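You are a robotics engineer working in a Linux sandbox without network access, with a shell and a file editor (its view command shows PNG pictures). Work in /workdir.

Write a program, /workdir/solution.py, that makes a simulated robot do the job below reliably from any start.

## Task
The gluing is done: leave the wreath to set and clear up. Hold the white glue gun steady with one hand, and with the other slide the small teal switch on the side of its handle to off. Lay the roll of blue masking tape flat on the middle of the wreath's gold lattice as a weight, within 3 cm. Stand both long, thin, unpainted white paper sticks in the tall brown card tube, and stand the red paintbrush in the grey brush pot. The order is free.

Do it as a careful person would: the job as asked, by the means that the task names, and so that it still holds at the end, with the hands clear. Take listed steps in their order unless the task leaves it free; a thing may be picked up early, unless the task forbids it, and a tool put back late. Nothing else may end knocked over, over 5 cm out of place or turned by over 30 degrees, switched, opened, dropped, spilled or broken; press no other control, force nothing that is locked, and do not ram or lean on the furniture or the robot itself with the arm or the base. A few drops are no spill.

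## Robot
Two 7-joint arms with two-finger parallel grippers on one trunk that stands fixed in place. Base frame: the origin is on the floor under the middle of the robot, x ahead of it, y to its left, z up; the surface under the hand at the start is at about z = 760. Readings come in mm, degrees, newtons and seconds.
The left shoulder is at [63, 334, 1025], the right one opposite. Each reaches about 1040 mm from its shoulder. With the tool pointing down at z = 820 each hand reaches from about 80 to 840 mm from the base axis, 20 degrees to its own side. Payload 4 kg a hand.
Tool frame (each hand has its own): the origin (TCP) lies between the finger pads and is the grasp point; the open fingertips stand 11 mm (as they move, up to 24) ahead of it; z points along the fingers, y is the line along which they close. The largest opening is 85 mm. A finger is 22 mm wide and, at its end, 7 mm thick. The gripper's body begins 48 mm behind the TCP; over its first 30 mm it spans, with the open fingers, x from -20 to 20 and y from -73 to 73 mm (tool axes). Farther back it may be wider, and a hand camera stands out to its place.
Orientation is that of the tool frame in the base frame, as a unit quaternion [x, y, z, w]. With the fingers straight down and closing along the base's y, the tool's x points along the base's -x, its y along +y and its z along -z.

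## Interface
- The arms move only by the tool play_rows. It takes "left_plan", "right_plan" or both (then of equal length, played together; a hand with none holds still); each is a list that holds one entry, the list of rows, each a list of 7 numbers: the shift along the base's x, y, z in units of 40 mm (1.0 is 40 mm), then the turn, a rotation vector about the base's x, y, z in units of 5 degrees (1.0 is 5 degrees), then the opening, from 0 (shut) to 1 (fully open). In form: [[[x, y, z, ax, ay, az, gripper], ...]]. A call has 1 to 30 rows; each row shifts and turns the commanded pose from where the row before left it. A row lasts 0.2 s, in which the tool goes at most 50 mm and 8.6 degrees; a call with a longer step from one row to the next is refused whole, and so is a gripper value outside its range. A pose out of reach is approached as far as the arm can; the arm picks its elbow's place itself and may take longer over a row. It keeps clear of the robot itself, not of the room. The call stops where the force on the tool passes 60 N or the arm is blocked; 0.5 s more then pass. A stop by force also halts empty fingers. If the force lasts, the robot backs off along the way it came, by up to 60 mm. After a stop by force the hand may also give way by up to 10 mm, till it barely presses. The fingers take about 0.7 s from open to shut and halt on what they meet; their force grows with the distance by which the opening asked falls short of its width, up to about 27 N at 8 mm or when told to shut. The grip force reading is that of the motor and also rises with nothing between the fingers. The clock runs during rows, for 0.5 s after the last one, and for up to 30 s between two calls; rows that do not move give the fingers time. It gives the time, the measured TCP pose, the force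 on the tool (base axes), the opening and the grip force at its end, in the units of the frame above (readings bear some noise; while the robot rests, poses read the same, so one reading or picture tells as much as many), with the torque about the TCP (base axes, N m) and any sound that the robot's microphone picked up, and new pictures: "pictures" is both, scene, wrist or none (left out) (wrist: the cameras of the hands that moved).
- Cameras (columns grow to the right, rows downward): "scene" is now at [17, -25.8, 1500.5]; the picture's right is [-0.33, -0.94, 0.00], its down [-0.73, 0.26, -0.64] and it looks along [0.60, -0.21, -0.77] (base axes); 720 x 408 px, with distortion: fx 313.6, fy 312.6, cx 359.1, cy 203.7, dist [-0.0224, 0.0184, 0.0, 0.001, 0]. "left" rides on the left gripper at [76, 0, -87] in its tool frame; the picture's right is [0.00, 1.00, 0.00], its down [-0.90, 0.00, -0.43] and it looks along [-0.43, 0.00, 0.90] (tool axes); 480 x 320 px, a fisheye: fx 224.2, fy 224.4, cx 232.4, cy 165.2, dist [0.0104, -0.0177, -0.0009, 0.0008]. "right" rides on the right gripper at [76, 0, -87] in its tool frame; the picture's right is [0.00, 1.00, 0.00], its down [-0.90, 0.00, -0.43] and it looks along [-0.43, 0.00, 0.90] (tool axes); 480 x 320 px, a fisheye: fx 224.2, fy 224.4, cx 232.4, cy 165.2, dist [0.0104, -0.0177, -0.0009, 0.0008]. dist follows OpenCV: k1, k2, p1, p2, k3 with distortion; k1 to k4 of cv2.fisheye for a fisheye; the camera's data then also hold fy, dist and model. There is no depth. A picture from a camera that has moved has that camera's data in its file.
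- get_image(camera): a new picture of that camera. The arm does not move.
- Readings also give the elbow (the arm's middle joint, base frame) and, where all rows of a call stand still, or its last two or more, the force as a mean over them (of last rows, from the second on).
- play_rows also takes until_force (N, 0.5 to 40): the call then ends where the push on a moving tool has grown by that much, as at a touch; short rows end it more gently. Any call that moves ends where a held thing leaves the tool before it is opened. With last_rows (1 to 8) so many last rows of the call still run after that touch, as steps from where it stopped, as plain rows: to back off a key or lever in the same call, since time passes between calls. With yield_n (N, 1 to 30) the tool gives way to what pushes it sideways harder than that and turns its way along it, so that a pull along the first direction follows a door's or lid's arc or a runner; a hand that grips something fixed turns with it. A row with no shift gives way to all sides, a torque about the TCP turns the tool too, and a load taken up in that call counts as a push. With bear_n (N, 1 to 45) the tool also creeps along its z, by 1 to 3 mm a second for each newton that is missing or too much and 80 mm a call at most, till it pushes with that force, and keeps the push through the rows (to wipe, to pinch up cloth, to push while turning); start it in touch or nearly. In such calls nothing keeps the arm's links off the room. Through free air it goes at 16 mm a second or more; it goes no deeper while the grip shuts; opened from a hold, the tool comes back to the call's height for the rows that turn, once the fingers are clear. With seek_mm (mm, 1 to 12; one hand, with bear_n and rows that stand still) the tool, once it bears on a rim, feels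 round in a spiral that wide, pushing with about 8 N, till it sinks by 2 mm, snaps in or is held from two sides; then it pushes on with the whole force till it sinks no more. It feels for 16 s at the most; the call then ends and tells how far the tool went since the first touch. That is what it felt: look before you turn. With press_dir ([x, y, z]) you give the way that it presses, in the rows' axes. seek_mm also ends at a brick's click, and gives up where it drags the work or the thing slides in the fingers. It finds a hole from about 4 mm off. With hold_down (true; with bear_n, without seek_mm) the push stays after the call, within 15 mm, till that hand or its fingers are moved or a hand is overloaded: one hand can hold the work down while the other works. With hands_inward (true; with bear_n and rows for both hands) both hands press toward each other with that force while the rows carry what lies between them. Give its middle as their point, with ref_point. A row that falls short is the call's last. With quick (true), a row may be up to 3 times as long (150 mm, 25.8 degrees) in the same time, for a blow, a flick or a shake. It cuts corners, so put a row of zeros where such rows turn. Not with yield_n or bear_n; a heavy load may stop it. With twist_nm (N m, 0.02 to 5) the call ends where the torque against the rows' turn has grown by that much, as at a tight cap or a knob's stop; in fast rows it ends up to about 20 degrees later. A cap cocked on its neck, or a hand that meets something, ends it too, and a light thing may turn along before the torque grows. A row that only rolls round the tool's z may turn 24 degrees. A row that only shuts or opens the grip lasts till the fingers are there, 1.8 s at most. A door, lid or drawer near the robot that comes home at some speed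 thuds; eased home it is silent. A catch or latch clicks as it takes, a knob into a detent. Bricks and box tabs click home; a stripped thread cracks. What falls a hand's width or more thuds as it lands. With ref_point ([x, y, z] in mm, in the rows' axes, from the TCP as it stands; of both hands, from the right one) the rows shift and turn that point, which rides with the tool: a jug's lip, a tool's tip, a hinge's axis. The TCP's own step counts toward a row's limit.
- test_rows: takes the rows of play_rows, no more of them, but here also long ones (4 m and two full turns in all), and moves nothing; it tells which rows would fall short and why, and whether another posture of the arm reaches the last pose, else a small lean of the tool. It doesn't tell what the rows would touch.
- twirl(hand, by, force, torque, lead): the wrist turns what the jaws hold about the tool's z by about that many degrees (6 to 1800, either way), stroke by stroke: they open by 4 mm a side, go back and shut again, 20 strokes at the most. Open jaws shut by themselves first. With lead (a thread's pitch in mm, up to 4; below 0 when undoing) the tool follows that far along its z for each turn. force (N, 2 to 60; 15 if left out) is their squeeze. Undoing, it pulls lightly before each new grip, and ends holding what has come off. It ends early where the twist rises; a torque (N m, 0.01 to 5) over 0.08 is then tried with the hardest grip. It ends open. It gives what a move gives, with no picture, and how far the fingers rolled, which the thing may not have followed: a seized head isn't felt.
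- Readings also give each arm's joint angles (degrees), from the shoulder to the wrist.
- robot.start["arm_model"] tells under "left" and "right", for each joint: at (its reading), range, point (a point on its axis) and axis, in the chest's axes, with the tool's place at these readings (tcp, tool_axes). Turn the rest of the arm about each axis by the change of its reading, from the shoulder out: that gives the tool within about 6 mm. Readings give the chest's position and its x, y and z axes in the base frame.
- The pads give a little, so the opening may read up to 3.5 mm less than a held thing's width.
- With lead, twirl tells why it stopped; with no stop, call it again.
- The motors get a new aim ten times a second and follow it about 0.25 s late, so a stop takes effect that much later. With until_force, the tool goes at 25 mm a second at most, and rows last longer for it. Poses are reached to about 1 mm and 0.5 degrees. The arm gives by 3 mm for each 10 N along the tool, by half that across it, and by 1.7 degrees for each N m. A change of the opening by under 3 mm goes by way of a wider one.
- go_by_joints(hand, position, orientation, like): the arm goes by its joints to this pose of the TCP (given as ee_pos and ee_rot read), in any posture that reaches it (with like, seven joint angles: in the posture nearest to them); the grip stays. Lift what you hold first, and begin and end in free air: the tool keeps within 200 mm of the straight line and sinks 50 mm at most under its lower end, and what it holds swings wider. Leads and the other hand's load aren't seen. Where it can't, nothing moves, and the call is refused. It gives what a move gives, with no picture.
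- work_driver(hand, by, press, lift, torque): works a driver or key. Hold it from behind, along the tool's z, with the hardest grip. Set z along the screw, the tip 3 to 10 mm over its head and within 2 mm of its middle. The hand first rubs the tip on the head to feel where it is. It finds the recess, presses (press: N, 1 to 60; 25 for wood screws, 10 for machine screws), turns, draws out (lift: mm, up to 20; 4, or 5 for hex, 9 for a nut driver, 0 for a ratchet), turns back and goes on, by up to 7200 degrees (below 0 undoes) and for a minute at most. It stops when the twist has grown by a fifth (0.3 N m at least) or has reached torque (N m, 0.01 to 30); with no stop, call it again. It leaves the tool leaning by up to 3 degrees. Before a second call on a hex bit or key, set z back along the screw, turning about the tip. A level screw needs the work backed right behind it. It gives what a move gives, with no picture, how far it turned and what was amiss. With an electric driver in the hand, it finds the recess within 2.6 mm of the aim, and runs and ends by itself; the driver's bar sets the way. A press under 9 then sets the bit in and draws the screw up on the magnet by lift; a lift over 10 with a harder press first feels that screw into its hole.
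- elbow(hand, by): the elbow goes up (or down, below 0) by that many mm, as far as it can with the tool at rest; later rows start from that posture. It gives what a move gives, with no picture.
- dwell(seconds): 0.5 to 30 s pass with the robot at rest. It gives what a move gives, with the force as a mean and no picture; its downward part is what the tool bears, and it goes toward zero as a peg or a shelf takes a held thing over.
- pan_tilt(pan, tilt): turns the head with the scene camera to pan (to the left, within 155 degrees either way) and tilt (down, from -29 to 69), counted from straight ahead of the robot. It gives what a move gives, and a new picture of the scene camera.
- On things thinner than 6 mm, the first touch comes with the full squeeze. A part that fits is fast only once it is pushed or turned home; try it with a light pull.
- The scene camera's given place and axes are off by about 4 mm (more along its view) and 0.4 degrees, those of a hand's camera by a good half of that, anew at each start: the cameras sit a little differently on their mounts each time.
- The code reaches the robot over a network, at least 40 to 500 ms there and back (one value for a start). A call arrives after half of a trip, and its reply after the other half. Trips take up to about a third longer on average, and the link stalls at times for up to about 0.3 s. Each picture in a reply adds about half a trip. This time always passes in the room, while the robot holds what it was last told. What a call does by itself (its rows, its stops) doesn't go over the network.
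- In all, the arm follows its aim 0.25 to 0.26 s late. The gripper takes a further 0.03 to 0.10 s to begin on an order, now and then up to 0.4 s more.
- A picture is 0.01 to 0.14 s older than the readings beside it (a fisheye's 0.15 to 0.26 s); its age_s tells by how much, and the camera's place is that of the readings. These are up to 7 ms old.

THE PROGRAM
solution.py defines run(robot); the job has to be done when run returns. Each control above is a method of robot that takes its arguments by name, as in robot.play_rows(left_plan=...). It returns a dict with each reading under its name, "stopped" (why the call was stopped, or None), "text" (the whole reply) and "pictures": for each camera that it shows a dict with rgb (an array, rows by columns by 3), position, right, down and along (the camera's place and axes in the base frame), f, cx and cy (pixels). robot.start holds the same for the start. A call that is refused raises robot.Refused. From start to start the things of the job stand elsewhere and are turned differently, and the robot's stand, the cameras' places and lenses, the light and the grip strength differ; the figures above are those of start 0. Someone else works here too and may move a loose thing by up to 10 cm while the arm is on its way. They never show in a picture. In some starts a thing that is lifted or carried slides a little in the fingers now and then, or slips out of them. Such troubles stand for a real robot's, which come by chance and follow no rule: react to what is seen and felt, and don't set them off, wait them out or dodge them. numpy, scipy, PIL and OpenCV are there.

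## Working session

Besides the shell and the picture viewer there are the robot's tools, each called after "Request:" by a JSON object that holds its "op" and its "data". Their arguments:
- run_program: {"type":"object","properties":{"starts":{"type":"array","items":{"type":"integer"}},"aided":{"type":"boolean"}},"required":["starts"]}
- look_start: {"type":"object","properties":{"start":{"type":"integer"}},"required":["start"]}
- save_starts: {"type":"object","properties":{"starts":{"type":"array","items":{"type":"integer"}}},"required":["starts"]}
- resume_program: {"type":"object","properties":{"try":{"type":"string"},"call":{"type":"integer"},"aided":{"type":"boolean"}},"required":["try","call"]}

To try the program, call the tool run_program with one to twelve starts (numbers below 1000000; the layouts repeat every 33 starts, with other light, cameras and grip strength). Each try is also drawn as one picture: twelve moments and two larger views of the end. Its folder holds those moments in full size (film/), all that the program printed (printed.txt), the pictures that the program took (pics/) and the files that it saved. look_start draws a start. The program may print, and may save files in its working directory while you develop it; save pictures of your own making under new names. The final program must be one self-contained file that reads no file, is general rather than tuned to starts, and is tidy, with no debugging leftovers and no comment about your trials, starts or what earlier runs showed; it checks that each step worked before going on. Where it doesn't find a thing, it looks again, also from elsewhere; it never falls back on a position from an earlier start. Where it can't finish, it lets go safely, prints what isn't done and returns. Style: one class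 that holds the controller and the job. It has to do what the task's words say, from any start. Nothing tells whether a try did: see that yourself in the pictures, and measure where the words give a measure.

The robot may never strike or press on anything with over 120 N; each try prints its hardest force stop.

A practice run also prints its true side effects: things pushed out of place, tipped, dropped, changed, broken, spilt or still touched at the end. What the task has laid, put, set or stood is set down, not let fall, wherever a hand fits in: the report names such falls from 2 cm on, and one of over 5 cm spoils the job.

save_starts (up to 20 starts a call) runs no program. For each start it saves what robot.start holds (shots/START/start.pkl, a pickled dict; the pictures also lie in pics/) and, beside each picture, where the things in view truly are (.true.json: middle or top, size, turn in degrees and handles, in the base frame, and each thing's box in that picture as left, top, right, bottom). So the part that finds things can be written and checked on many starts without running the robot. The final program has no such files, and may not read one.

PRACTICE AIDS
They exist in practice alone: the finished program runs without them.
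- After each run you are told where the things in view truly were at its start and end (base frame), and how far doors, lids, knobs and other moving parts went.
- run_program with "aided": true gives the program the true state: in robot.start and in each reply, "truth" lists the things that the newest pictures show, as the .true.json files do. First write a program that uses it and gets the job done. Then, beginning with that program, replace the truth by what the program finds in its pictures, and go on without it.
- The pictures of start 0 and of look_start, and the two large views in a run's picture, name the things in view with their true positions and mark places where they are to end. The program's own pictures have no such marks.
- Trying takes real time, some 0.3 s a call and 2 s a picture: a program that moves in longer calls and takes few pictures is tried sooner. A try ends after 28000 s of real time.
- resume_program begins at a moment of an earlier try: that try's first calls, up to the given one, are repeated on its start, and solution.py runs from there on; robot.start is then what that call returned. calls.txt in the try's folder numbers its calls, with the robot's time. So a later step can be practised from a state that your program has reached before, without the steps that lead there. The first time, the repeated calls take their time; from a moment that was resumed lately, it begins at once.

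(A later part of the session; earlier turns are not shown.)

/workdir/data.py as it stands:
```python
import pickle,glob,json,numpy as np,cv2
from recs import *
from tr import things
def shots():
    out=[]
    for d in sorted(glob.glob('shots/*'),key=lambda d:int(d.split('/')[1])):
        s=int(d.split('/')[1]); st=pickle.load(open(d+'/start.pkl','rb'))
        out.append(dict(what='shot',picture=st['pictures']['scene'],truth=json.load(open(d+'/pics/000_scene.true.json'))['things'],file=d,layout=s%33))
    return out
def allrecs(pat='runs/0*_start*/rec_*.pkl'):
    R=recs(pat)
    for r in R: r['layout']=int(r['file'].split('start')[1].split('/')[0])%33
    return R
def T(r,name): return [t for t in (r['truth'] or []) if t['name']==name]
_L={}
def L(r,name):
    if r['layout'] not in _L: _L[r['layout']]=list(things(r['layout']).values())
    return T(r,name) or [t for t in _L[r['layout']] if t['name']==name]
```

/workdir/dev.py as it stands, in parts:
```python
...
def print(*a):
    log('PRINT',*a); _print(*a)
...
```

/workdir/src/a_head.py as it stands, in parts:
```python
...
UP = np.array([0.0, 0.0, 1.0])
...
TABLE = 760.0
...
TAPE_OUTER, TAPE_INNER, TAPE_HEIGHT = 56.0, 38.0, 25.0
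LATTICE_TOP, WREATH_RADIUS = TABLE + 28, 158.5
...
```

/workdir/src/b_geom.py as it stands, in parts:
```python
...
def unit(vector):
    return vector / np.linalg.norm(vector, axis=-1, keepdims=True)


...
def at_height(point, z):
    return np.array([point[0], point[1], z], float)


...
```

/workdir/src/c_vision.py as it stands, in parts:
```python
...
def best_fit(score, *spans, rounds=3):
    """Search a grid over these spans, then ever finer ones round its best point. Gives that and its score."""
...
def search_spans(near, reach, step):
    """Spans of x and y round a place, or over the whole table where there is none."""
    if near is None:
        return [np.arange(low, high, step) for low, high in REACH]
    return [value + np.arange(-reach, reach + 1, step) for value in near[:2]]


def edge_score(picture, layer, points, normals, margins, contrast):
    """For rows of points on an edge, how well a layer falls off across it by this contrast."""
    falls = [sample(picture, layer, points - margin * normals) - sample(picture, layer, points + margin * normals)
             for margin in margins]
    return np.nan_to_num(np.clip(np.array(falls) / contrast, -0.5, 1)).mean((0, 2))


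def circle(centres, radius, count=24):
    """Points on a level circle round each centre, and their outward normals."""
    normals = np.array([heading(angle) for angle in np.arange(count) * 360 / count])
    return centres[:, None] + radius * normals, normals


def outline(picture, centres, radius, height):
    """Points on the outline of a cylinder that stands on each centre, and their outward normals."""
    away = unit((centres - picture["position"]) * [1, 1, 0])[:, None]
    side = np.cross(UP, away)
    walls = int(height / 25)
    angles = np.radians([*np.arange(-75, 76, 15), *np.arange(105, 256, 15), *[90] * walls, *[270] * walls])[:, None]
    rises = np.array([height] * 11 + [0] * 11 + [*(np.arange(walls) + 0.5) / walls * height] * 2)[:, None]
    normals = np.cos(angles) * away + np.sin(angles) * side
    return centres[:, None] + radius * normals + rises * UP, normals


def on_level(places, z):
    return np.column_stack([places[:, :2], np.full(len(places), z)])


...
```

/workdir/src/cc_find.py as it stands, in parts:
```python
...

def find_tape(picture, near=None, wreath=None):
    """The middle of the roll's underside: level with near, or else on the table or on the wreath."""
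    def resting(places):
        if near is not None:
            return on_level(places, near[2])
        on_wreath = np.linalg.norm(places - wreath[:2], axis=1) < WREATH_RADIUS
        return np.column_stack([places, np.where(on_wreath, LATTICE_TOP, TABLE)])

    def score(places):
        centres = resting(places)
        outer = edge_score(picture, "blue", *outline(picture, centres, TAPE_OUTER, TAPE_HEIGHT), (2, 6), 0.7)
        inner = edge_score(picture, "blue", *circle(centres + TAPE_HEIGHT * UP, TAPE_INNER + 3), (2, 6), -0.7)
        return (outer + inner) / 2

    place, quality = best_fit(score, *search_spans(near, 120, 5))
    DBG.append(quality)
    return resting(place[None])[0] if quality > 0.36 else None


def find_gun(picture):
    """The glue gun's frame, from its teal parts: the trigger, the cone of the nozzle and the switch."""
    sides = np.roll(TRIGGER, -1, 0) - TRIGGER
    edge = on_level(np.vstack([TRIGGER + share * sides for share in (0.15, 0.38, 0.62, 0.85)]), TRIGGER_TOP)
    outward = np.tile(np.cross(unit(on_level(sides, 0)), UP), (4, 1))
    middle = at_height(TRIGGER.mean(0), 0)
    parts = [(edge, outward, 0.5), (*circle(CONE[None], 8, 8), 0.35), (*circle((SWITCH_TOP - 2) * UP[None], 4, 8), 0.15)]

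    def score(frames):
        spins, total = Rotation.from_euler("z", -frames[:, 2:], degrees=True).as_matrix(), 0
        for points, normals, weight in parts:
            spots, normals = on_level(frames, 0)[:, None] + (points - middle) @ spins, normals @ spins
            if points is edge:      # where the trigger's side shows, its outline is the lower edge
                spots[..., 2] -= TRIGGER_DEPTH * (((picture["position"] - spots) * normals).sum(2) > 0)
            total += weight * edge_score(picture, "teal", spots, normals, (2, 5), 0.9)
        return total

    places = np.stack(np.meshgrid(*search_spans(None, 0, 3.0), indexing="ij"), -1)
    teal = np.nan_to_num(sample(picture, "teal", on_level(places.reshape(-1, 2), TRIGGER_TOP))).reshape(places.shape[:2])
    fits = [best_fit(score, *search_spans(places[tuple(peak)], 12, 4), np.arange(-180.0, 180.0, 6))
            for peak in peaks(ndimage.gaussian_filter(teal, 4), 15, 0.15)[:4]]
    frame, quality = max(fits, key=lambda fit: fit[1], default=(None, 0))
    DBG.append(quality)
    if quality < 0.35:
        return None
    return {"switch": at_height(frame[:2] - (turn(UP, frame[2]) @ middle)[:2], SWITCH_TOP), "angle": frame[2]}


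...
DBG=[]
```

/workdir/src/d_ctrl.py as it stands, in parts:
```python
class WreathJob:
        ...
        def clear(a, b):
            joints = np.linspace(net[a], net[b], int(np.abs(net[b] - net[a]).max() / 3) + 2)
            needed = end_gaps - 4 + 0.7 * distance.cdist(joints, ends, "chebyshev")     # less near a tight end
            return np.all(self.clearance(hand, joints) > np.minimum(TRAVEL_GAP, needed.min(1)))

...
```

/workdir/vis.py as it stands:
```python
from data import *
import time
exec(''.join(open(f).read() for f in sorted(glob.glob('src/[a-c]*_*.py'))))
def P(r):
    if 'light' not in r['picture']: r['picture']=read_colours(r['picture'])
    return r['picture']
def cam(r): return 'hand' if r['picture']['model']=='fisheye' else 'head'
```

View /tmp/v.png

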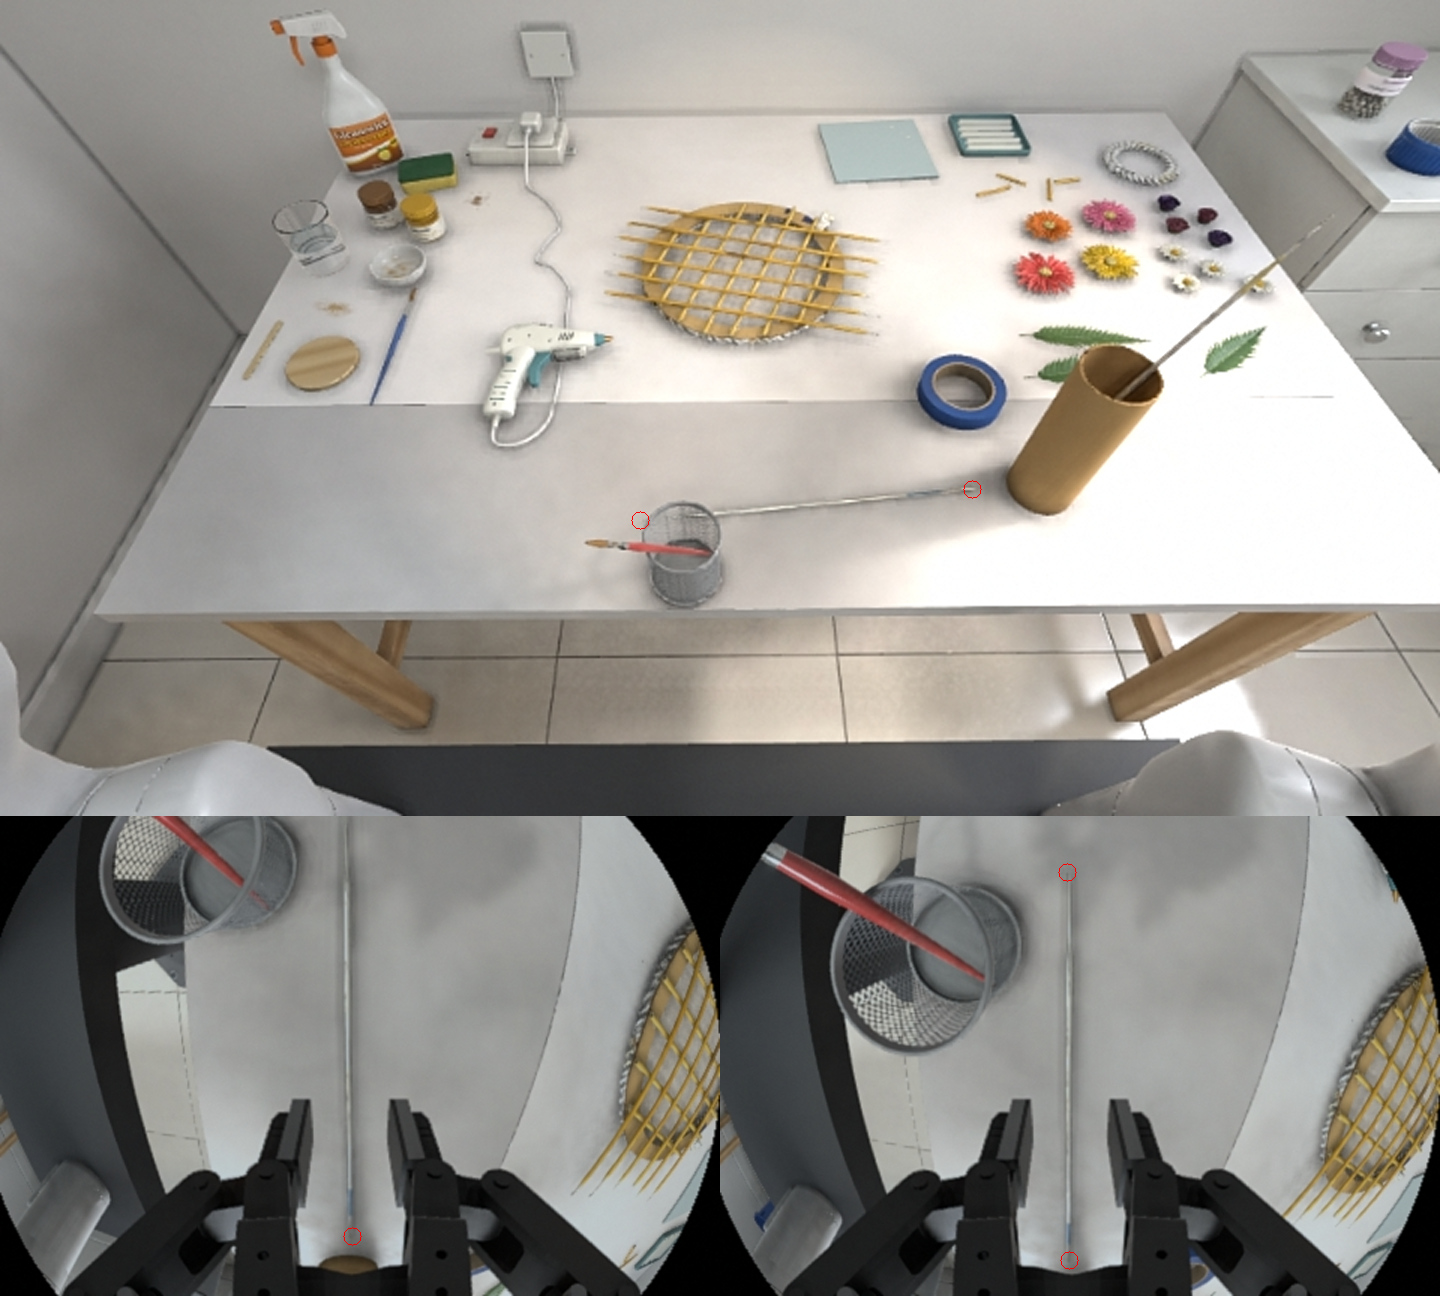

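```bash
cd /workdir && grep -n "" runs/009_start39/log.txt | sed -n '36,128p' | cut -c1-190 | grep -v "find_holder\|find_table" | sed 's/dq=.*//' | head -90
```

```text
36:#40 t=64.6 play l [568.3, 294.1, 828.4] F[0.2, -1.0, 0.4] w60.3 g0.1 
37:#41 t=65.8 play l [538.9, 298.4, 904.9] F[0.0, 0.0, -0.4] w60.3 g0.1 
38:#42 t=68.9 go_b r [700.8, -269.3, 1092.3] F[-0.9, 0.0, -0.5] w0.0 g22.1  
39:#43 t=72.1 go_b r [419.5, -620.3, 1269.7] F[0.3, 0.3, -0.6] w0.0 g22.3  
40:#44 t=74.5 go_b l [530.9, 554.5, 1059.8] F[0.2, -0.2, 0.2] w60.3 g0.0  
41:#45 t=76.7 go_b l [419.6, 620.0, 1270.0] F[0.0, 0.1, -0.5] w60.3 g0.1  
45:  ? 8 head find_wreath  [831,-36] q 0.88
46:  ? 8 head find_tape  [609,-338] q 0.86
47:#48 t=83.7 play r [419.8, -620.0, 1269.7] F[0.3, 0.0, 0.8] w54.9 g0.2 
48:#49 t=86.1 go_b r [601.5, -489.5, 1073.3] F[-0.4, 0.1, -0.4] w54.9 g0.0  
49:#50 t=88.4 go_b r [634.1, -300.4, 885.9] F[0.7, -0.6, -0.4] w54.9 g0.0  
50:  ? 9 hand find_tape  [604,-339] q 0.79
51:#53 t=91.0 play r [628.6, -299.8, 827.8] F[-0.7, -0.4, -0.3] w54.9 g0.0 
52:#54 t=93.2 play r [628.3, -301.9, 790.5] F[0.1, 0.3, -0.2] w54.9 g0.0 {'until_force': 3}
53:  ? 10 hand find_tape  None q 0.20
54:  ? 11 hand find_tape  None q 0.19
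55:PRINT weight_lattice: the tape isn't where it was
56:#59 t=97.2 play r [628.1, -302.2, 830.7] F[0.5, 0.0, 0.4] w54.9 g0.1 
57:#60 t=98.4 play r [611.1, -285.3, 909.0] F[-0.3, -0.5, -0.2] w54.9 g0.0 
58:#61 t=100.8 go_b r [590.0, -481.2, 1083.3] F[0.2, -0.8, -0.4] w54.9 g0.0  
59:#62 t=103.1 go_b r [420.0, -620.2, 1269.9] F[-0.2, 0.7, -0.1] w54.9 g0.0  
63:  ? 12 head find_wreath  [831,-37] q 0.87
64:  ? 12 head find_tape  [546,-288] q 0.89
65:#65 t=108.2 play l [419.8, 620.0, 1269.7] F[-0.2, 0.0, 0.9] w55.6 g0.1 
66:#66 t=110.6 go_b l [595.2, 483.2, 1201.1] F[0.4, 0.1, -0.7] w55.6 g0.1  
67:#67 t=113.0 go_b l [695.3, 248.1, 1112.9] F[-1.2, -0.3, -0.1] w55.6 g0.1  
68:#68 t=115.3 go_b l [667.8, -32.9, 1007.1] F[0.3, 0.1, 0.0] w55.6 g0.0  
69:#69 t=117.6 go_b l [500.2, -279.9, 885.8] F[0.0, -0.2, -0.2] w55.6 g0.1  
70:  ? 13 hand find_tape  [540,-287] q 0.81
71:#72 t=120.1 play l [497.2, -281.9, 829.2] F[0.0, 0.0, -0.1] w55.6 g0.1 
72:#73 t=122.2 play l [492.9, -279.7, 791.2] F[-0.8, 0.3, 0.7] w55.6 g0.1 {'until_force': 3}
73:  ? 14 hand find_tape  [540,-286] q 0.72
74:#76 t=125.2 play l [493.1, -279.6, 792.0] F[-0.3, -0.6, 0.5] w19.4 g27.9 
75:#77 t=127.1 play l [494.5, -276.2, 904.5] F[-0.4, -0.2, -0.8] w0.4 g19.8 
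76:PRINT weight_lattice: the left hand has lost what it held
77:#78 t=128.0 go_b l [494.0, -276.9, 904.4] F[0.3, 0.4, -0.7] w0.4 g19.8  
78:PRINT weight_lattice: the left arm was stopped: stopped (left hand): the held thing left the tool; the commanded pose is now the measured one
79:#79 t=130.5 go_b l [694.5, 232.7, 1064.5] F[0.1, -0.1, -0.6] w0.4 g20.0  
80:#80 t=132.9 go_b l [418.4, 620.4, 1269.8] F[-0.8, -0.5, -0.5] w0.4 g20.1  
84:  ? 15 head find_wreath  [831,-37] q 0.88
85:  ? 15 head find_tape  [519,-303] q 0.90
86:#83 t=139.5 play l [419.6, 620.1, 1269.9] F[-0.9, -0.4, 0.1] w54.8 g0.1 
87:#84 t=142.5 go_b l [721.1, 230.9, 1098.6] F[-0.5, 0.0, -0.3] w54.8 g0.1  
88:#85 t=144.6 go_b l [559.2, -284.5, 886.0] F[0.8, 0.3, -0.2] w54.8 g0.0  
89:  ? 16 hand find_tape  [516,-304] q 0.82
90:#88 t=147.2 play l [556.1, -285.3, 827.3] F[-0.4, 0.9, 0.5] w54.8 g0.0 
91:#89 t=150.1 play l [558.0, -287.4, 789.8] F[0.1, -0.7, 0.8] w54.8 g0.1 {'until_force': 3}
92:  ? 17 hand find_tape  [516,-304] q 0.72
93:#92 t=153.1 play l [558.1, -287.2, 789.5] F[-0.1, -0.3, 0.8] w20.2 g28.2 
94:#93 t=155.0 play l [557.6, -287.9, 904.9] F[0.4, 0.6, -0.6] w0.0 g21.4 
95:PRINT weight_lattice: the left hand has lost what it held
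96:#94 t=155.8 go_b l [557.5, -288.1, 904.5] F[-0.5, -0.4, 0.3] w0.0 g21.1  
97:PRINT weight_lattice: the left arm was stopped: stopped (left hand): the held thing left the tool; the commanded pose is now the measured one
98:#95 t=158.1 go_b l [717.8, 228.8, 1106.4] F[0.2, -0.1, 0.7] w0.0 g21.2  
99:#96 t=161.0 go_b l [420.7, 619.1, 1270.2] F[0.5, -0.7, 0.6] w0.0 g21.2  
103:  ? 18 head find_wreath  [831,-37] q 0.88
104:  ? 18 head find_tape  [593,-321] q 0.86
105:#99 t=168.3 play l [419.7, 619.6, 1270.1] F[0.2, -0.1, 0.5] w55.0 g0.1 
106:#100 t=171.5 go_b l [746.4, 249.2, 1115.2] F[-0.6, 0.2, 0.8] w55.0 g0.0  
107:#101 t=173.8 go_b l [623.7, -288.4, 886.2] F[-0.8, -0.9, -0.9] w55.0 g0.2  
108:  ? 19 hand find_tape  [589,-320] q 0.83
109:#104 t=177.2 play l [620.0, -286.8, 823.5] F[0.2, 0.5, -0.3] w55.0 g0.1 
110:#105 t=179.1 play l [620.1, -287.7, 792.9] F[0.2, 0.2, -0.5] w55.0 g0.0 {'until_force': 3}
111:  ? 20 hand find_tape  [590,-321] q 0.72
112:#108 t=182.2 play l [620.2, -287.6, 793.1] F[0.2, -0.2, 0.1] w20.0 g28.2 
113:#109 t=184.0 play l [618.8, -288.1, 908.5] F[0.3, -0.3, -0.1] w19.8 g0.1  heard: thud
114:#110 t=185.2 go_b l [655.8, -253.5, 909.4] F[5.4, 4.4, 0.9] w0.2 g20.9  
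115:PRINT weight_lattice: the left arm was stopped: stopped (left hand): the held thing left the tool; the commanded pose is now the measured one
116:#111 t=188.3 go_b l [743.0, 270.6, 1125.4] F[1.0, -0.3, -0.2] w0.2 g20.8  
117:#112 t=191.3 go_b l [420.7, 620.1, 1270.4] F[0.1, 0.3, -0.4] w0.2 g21.0  
121:  ? 21 head find_rods brush [[558,6],[605,-214]] q 1.06
122:#115 t=196.7 play r [419.9, -619.8, 1269.9] F[-0.7, 0.6, -0.4] w29.9 g0.2 
123:#116 t=199.7 go_b r [598.4, -403.1, 1095.2] F[0.4, 0.4, -0.3] w29.9 g0.1  
124:#117 t=202.5 go_b r [589.4, -140.7, 903.4] F[-0.2, 0.0, 0.2] w29.9 g0.0  
125:  ? 22 hand follow_rod brush [[564,4],[600,-219]] q 1.46
126:#120 t=205.8 play r [586.4, -142.5, 805.2] F[0.2, -0.2, -0.2] w29.9 g0.1 
127:#121 t=208.3 play r [587.8, -144.7, 783.6] F[-1.1, 0.6, 0.8] w29.9 g0.0 {'until_force': 2.0} touch
128:#122 t=209.2 play r [587.9, -144.4, 784.8] F[-0.3, -0.8, 0.1] w29.9 g0.0 
```

```bash
cd /workdir && python3 - <<'E'
from vis import *
for r in allrecs('runs/009_start37/rec_*find_tape.pkl'):
    t=T(r,'masking tape'); print(r['file'][-22:],cam(r),t and {k:v for k,v in t[0].items() if k not in('name','box')}, np.round(r['picture']['position']))
E
grep -n "find_tape\|PRINT\|heard" runs/009_start37/log.txt | cut -c1-150 | head -50; ls runs/00[78]*/rec_* | sed 's/.*rec_..._//' | sort | uniq -c
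```

```text
/rec_009_find_tape.pkl hand {'centre': [766.0, -358.0, 772.0], 'size': [112.0, 112.0, 25.0], 'yaw': 79.0, 'tilt': 0, 'foot_top_z': [760.0, 785.0]} [ 751. -411.  998.]
/rec_010_find_tape.pkl hand {'centre': [766.0, -358.0, 772.0], 'size': [112.0, 112.0, 25.0], 'yaw': 79.0, 'tilt': 0, 'foot_top_z': [760.0, 785.0]} [ 755. -410.  902.]
/rec_012_find_tape.pkl hand {'centre': [811.0, -136.0, 798.0], 'size': [112.0, 112.0, 25.0], 'yaw': 98.0, 'tilt': 3, 'foot_top_z': [782.0, 814.0]} [ 867. -188.  998.]
/rec_013_find_tape.pkl hand {'centre': [811.0, -136.0, 798.0], 'size': [112.0, 112.0, 25.0], 'yaw': 98.0, 'tilt': 3, 'foot_top_z': [782.0, 814.0]} [ 840. -174.  998.]
/rec_014_find_tape.pkl hand {'centre': [812.0, -136.0, 798.0], 'size': [112.0, 112.0, 25.0], 'yaw': 98.0, 'tilt': 3, 'foot_top_z': [782.0, 814.0]} [ 841. -177.  920.]
/rec_015_find_tape.pkl hand {'centre': [812.0, -136.0, 798.0], 'size': [112.0, 112.0, 25.0], 'yaw': 98.0, 'tilt': 3, 'foot_top_z': [782.0, 814.0]} [ 841. -177.  920.]
/rec_017_find_tape.pkl hand {'centre': [812.0, -136.0, 798.0], 'size': [112.0, 112.0, 25.0], 'yaw': 98.0, 'tilt': 3, 'foot_top_z': [782.0, 814.0]} [ 868. -187.  998.]
/rec_018_find_tape.pkl hand {'centre': [812.0, -136.0, 798.0], 'size': [112.0, 112.0, 25.0], 'yaw': 98.0, 'tilt': 3, 'foot_top_z': [782.0, 814.0]} [ 834. -179.  997.]
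/rec_019_find_tape.pkl hand {'centre': [807.0, -135.0, 798.0], 'size': [112.0, 112.0, 25.0], 'yaw': 97.0, 'tilt': 3, 'foot_top_z': [782.0, 814.0]} [ 845. -174.  918.]
/rec_020_find_tape.pkl hand {'centre': [807.0, -135.0, 798.0], 'size': [112.0, 112.0, 25.0], 'yaw': 97.0, 'tilt': 3, 'foot_top_z': [782.0, 814.0]} [ 845. -174.  918.]
/rec_022_find_tape.pkl hand {'centre': [807.0, -135.0, 798.0], 'size': [112.0, 112.0, 25.0], 'yaw': 97.0, 'tilt': 3, 'foot_top_z': [782.0, 814.0]} [ 861. -187.  998.]
/rec_023_find_tape.pkl hand {'centre': [807.0, -135.0, 798.0], 'size': [112.0, 112.0, 25.0], 'yaw': 97.0, 'tilt': 3, 'foot_top_z': [782.0, 814.0]} [ 836. -170.  997.]
/rec_024_find_tape.pkl hand {'centre': [807.0, -135.0, 798.0], 'size': [112.0, 112.0, 25.0], 'yaw': 97.0, 'tilt': 2, 'foot_top_z': [782.0, 814.0]} [ 832. -179.  918.]
/rec_025_find_tape.pkl hand {'centre': [807.0, -135.0, 798.0], 'size': [112.0, 112.0, 25.0], 'yaw': 97.0, 'tilt': 2, 'foot_top_z': [782.0, 814.0]} [ 832. -179.  918.]
/rec_027_find_tape.pkl hand {'centre': [807.0, -135.0, 798.0], 'size': [112.0, 112.0, 25.0], 'yaw': 97.0, 'tilt': 3, 'foot_top_z': [782.0, 814.0]} [ 862. -187.  997.]
/rec_028_find_tape.pkl hand {'centre': [807.0, -135.0, 798.0], 'size': [112.0, 112.0, 25.0], 'yaw': 97.0, 'tilt': 3, 'foot_top_z': [782.0, 814.0]} [ 831. -176.  998.]
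/rec_029_find_tape.pkl hand {'centre': [807.0, -135.0, 798.0], 'size': [112.0, 112.0, 25.0], 'yaw': 97.0, 'tilt': 3, 'foot_top_z': [782.0, 814.0]} [ 839. -170.  919.]
/rec_030_find_tape.pkl hand {'centre': [807.0, -135.0, 798.0], 'size': [112.0, 112.0, 25.0], 'yaw': 97.0, 'tilt': 3, 'foot_top_z': [782.0, 814.0]} [ 839. -170.  919.]
/rec_032_find_tape.pkl hand {'centre': [807.0, -135.0, 798.0], 'size': [112.0, 112.0, 25.0], 'yaw': 97.0, 'tilt': 3, 'foot_top_z': [782.0, 814.0]} [ 863. -186.  998.]
/rec_033_find_tape.pkl hand {'centre': [807.0, -135.0, 798.0], 'size': [112.0, 112.0, 25.0], 'yaw': 97.0, 'tilt': 3, 'foot_top_z': [782.0, 814.0]} [ 830. -178.  997.]
/rec_034_find_tape.pkl hand {'centre': [803.0, -134.0, 798.0], 'size': [112.0, 112.0, 25.0], 'yaw': 96.0, 'tilt': 3, 'foot_top_z': [782.0, 814.0]} [ 839. -172.  916.]
/rec_035_find_tape.pkl hand {'centre': [803.0, -134.0, 798.0], 'size': [112.0, 112.0, 25.0], 'yaw': 96.0, 'tilt': 3, 'foot_top_z': [782.0, 814.0]} [ 839. -172.  916.]
/rec_088_find_tape.pkl hand {'centre': [803.0, -134.0, 798.0], 'size': [112.0, 112.0, 25.0], 'yaw': 96.0, 'tilt': 3, 'foot_top_z': [782.0, 814.0]} [ 851. -190.  998.]
/rec_089_find_tape.pkl hand {'centre': [803.0, -134.0, 798.0], 'size': [112.0, 112.0, 25.0], 'yaw': 96.0, 'tilt': 3, 'foot_top_z': [782.0, 814.0]} [ 824. -176.  919.]
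/rec_090_find_tape.pkl hand {'centre': [803.0, -134.0, 798.0], 'size': [112.0, 112.0, 25.0], 'yaw': 96.0, 'tilt': 3, 'foot_top_z': [782.0, 814.0]} [ 824. -176.  919.]
/rec_092_find_tape.pkl hand {'centre': [803.0, -134.0, 798.0], 'size': [112.0, 112.0, 25.0], 'yaw': 96.0, 'tilt': 3, 'foot_top_z': [782.0, 814.0]} [ 850. -191.  998.]
/rec_093_find_tape.pkl hand {'centre': [803.0, -134.0, 798.0], 'size': [112.0, 112.0, 25.0], 'yaw': 96.0, 'tilt': 3, 'foot_top_z': [782.0, 814.0]} [ 824. -178.  997.]
/rec_094_find_tape.pkl hand {'centre': [797.0, -133.0, 798.0], 'size': [112.0, 112.0, 25.0], 'yaw': 95.0, 'tilt': 2, 'foot_top_z': [782.0, 814.0]} [ 829. -176.  908.]
/rec_095_find_tape.pkl hand {'centre': [797.0, -133.0, 798.0], 'size': [112.0, 112.0, 25.0], 'yaw': 95.0, 'tilt': 2, 'foot_top_z': [782.0, 814.0]} [ 829. -176.  908.]
/rec_097_find_tape.pkl hand {'centre': [796.0, -133.0, 798.0], 'size': [112.0, 112.0, 25.0], 'yaw': 95.0, 'tilt': 3, 'foot_top_z': [782.0, 814.0]} [ 820. -179. 1026.]
/rec_098_find_tape.pkl hand {'centre': [796.0, -133.0, 798.0], 'size': [112.0, 112.0, 25.0], 'yaw': 95.0, 'tilt': 3, 'foot_top_z': [782.0, 814.0]} [ 826. -176.  931.]
/rec_100_find_tape.pkl hand {'centre': [845.0, -195.0, 782.0], 'size': [112.0, 112.0, 25.0], 'yaw': 79.0, 'tilt': 11, 'foot_top_z': [757.0, 808.0]} [ 870. -251.  999.]
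/rec_101_find_tape.pkl hand {'centre': [845.0, -195.0, 782.0], 'size': [112.0, 112.0, 25.0], 'yaw': 79.0, 'tilt': 11, 'foot_top_z': [757.0, 808.0]} [ 861. -245.  905.]
27:#29 t=60.6 play r [588.0, 320.4, 814.1] F[0.0, -2.4, 1.0] w0.1 g23.0 {'until_force': 5} heard: click
45:  ? 8 head find_tape  [762,-359] q 0.58
49:  ? 9 hand find_tape  [766,-358] q 0.87
52:  ? 10 hand find_tape  [765,-359] q 0.74
56:PRINT weight_lattice: the right arm was stopped: stopped (right hand): the held thing left the tool; the commanded pose is now the measured one
63:  ? 11 head find_tape  [838,-144] q 0.62
67:  ? 12 hand find_tape  [810,-131] q 0.41
69:  ? 13 hand find_tape  [812,-135] q 0.38
72:  ? 14 hand find_tape  None q 0.31
73:  ? 15 hand find_tape  None q 0.32
74:PRINT weight_lattice: the tape isn't where it was
83:  ? 16 head find_tape  [839,-144] q 0.62
87:  ? 17 hand find_tape  [804,-136] q 0.41
89:  ? 18 hand find_tape  [814,-132] q 0.39
92:  ? 19 hand find_tape  None q 0.34
93:  ? 20 hand find_tape  None q 0.34
94:PRINT weight_lattice: the tape isn't where it was
103:  ? 21 head find_tape  [833,-143] q 0.62
107:  ? 22 hand find_tape  [807,-127] q 0.42
109:  ? 23 hand find_tape  [803,-137] q 0.38
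112:  ? 24 hand find_tape  None q 0.31
113:  ? 25 hand find_tape  None q 0.31
114:PRINT weight_lattice: the tape isn't where it was
123:  ? 26 head find_tape  [833,-143] q 0.62
127:  ? 27 hand find_tape  [802,-134] q 0.41
129:  ? 28 hand find_tape  [810,-128] q 0.38
132:  ? 29 hand find_tape  None q 0.34
133:  ? 30 hand find_tape  None q 0.34
134:PRINT weight_lattice: the tape isn't where it was
143:  ? 31 head find_tape  [834,-143] q 0.64
147:  ? 32 hand find_tape  [800,-135] q 0.42
149:  ? 33 hand find_tape  [810,-130] q 0.39
152:  ? 34 hand find_tape  None q 0.31
153:  ? 35 hand find_tape  None q 0.32
154:PRINT weight_lattice: the tape isn't where it was
249:#249 t=417.2 go_b r [261.5, -127.7, 944.5] F[-0.2, 0.4, -0.5] w0.0 g26.2  dq=29.3 dp=99.3 J[-25, 35, -75, 114, 13, 64, 24] LIKE[-54, 36, -81, 113,
250:PRINT stand_rods: the right arm was stopped: stopped (right hand): the held thing left the tool; the commanded pose is now the measured one
281:PRINT stand_rods: no stick is to be seen
307:PRINT stand_rods: no stick is to be seen
335:PRINT stand_rods: no stick is to be seen
362:PRINT stand_rods: no stick is to be seen
391:PRINT stand_rods: no stick is to be seen
396:  ? 87 head find_tape  [829,-142] q 0.62
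400:  ? 88 hand find_tape  [802,-130] q 0.41
403:  ? 89 hand find_tape  None q 0.34
404:  ? 90 hand find_tape  None q 0.34
405:PRINT weight_lattice: the tape isn't where it was
414:  ? 91 head find_tape  [830,-142] q 0.63
418:  ? 92 hand find_tape  [802,-131] q 0.41
420:  ? 93 hand find_tape  [807,-128] q 0.39
     28 brush.pkl
     12 down_brush.pkl
     23 down_stick.pkl
     76 gun.pkl
     12 held_brush.pkl
     23 held_stick.pkl
     12 held_tape.pkl
     12 hover_brush.pkl
     23 hover_stick.pkl
     49 lifted.pkl
     50 stick.pkl
     24 stood_brush.pkl
     46 stood_stick.pkl
    117 survey.pkl
     52 tape.pkl
     14 trouble.pkl
     36 wreath.pkl
```

```bash
cd /workdir && cp -r src src_v2 && python3 - <<'E'
import re
p='src/c_vision.py'; s=open(p).read()
old=s[s.index('def outline('):s.index('def on_level(')]
new='''def outline(picture, centres, radius, height):
    """Points on the outline of a cylinder that stands on each centre, and their outward normals."""
    offsets = (centres - picture["position"])[:, None] * [1, 1, 0]
    walls = int(height / 28)
    angles = np.radians([*np.arange(7.5, 360, 15), *[90] * walls, *[270] * walls])[:, None]
    normals = np.cos(angles) * unit(offsets) + np.sin(angles) * np.cross(UP, unit(offsets))
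    rises = height * ((offsets * normals).sum(2) > -radius)        # where the wall shows, the outline is its foot
    rises[:, 24:] = np.tile((np.arange(walls) + 0.5) / max(walls, 1) * height, 2)
    return centres[:, None] + radius * normals + rises[..., None] * UP, normals


'''
s=s.replace(old,new); open(p,'w').write(s)
p='src/cc_find.py'; s=open(p).read()
old=s[s.index('def find_tape('):s.index('def find_gun(')]
new='''def tape_score(picture, centres):
    outer = edge_score(picture, "blue", *outline(picture, centres, TAPE_OUTER, TAPE_HEIGHT), (1, 3, 6), 0.7)
    inner = edge_score(picture, "blue", *circle(centres + TAPE_HEIGHT * UP, TAPE_INNER + 3), (1, 3, 6), -0.7)
    return (outer + inner) / 2


def find_tape(picture, wreath):
    """The middle of the roll's underside, on the table or on the wreath."""
    def resting(places):
        beyond = np.linalg.norm(places - wreath[:2], axis=1) - WREATH_RADIUS
        return np.column_stack([places, np.interp(beyond, [0, 1.5 * TAPE_OUTER], [LATTICE_TOP, TABLE])])

    place, quality = best_fit(lambda places: tape_score(picture, resting(places)), *search_spans(None, 0, 5))
    DBG.append(quality)
    return resting(place[None])[0] if quality > 0.33 else None


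def follow_tape(picture, near):
    """The same from close by, where the roll's size in the picture tells how high it lies."""
    def centres(fits):      # from where the line of sight meets the level of near, and the height
        sights = on_level(fits, near[2] + TAPE_HEIGHT) - picture["position"]
        return picture["position"] + sights * (1 + (fits[:, 2:] - near[2]) / sights[:, 2:]) - TAPE_HEIGHT * UP

    fit, quality = best_fit(lambda fits: tape_score(picture, centres(fits)), *search_spans(near, 120, 5),
                            TABLE + np.arange(0.0, 43.0, 7))
    DBG.append(quality)
    return centres(fit[None])[0] if quality > 0.36 else None


'''
s=s.replace(old,new); open(p,'w').write(s)
E
cat > ev10.py <<'E'
from vis import *
import sys
R=[r for r in allrecs('runs/0*_start*/rec_*tape*.pkl') if cam(r)=='hand' and T(r,'masking tape') and 'held' not in r['file']]
E=[]
for r in R:
    t=T(r,'masking tape')[0]; c=np.array(t['centre'])-[0,0,12.3]
    DBG.clear(); t0=time.time(); x=follow_tape(P(r),at_height(c+[8,-6,0],760))
    e=None if x is None else np.round(x-c,1)
    if x is not None and t['tilt']<1: E.append([*e,DBG[0],r['picture']['position'][2]])
    if x is None or t['tilt']>0 or np.abs(e).max()>3.5: print(r['file'][5:],t['tilt'],int(r['picture']['position'][2]),e,'%.2f'%DBG[0])
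E=np.array(E)
for m in (E[:,4]>950,E[:,4]<950): print(m.sum(),E[m].mean(0).round(2),E[m].std(0).round(2),E[m,3].min())
print(time.time()-t0)
E
python3 ev10.py | awk 'NR%3==1 || !/start37/'
```

```text
006_start0/rec_014_laid_tape.pkl 0 1019 None 0.01
007_start1/rec_019_tape.pkl 0 1000 [ 3.1 -0.9  3.7] 0.82
007_start2/rec_010_tape.pkl 0 1000 [-0.5  4.   4.2] 0.81
007_start2/rec_011_tape.pkl 0 905 [-0.3  4.1  3.4] 0.79
008_start1/rec_010_tape.pkl 0 1000 [ 2.8 -0.8  3.9] 0.83
008_start24/rec_029_tape.pkl 0 1001 [0.6 1.9 4.2] 0.79
008_start24/rec_031_tape.pkl 0 1001 [1.1 1.7 3.7] 0.79
008_start31/rec_010_tape.pkl 0 1000 [1.9 2.1 7.3] 0.86
008_start31/rec_011_tape.pkl 0 906 [1.2 1.8 7.3] 0.79
009_start37/rec_009_find_tape.pkl 0 997 [-0.1  1.3 -3.8] 0.82
009_start37/rec_013_find_tape.pkl 3 997 [-0.9  1.6 -4.2] 0.87
009_start37/rec_017_find_tape.pkl 3 997 [-1.3  1.3 -4.2] 0.78
009_start37/rec_020_find_tape.pkl 3 917 [-1.5  1.1 -3.9] 0.73
009_start37/rec_024_find_tape.pkl 2 918 [-1.6  1.  -3.9] 0.82
009_start37/rec_028_find_tape.pkl 3 997 [-1.4  1.1 -3.7] 0.85
009_start37/rec_032_find_tape.pkl 3 998 [-0.6  0.9 -3.4] 0.78
009_start37/rec_035_find_tape.pkl 3 916 [-1.6  0.6 -4.2] 0.73
009_start37/rec_090_find_tape.pkl 3 918 [-0.9  0.9 -4.4] 0.80
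009_start37/rec_094_find_tape.pkl 2 907 [-1.2  1.  -4.2] 0.71
009_start37/rec_098_find_tape.pkl 3 931 [-1.6  1.3 -4.2] 0.80
009_start39/rec_009_find_tape.pkl 0 997 [-0.1 -0.7  4.2] 0.78
009_start39/rec_010_find_tape.pkl 0 901 None 0.20
009_start39/rec_011_find_tape.pkl 0 901 None 0.21
009_start43/rec_011_find_tape.pkl 0 1215 [0.4 4.  0.3] 0.77
24 [8.9000e-01 1.0500e+00 1.5500e+00 8.1000e-01 1.0081e+03] [1.340e+00 1.370e+00 2.360e+00 2.000e-02 4.319e+01] 0.7699294149983628
21 [5.8000e-01 7.0000e-01 6.0000e-01 8.0000e-01 9.0503e+02] [1.21 1.02 2.41 0.04 4.29] 0.7575307081738123
0.38081789016723633
```

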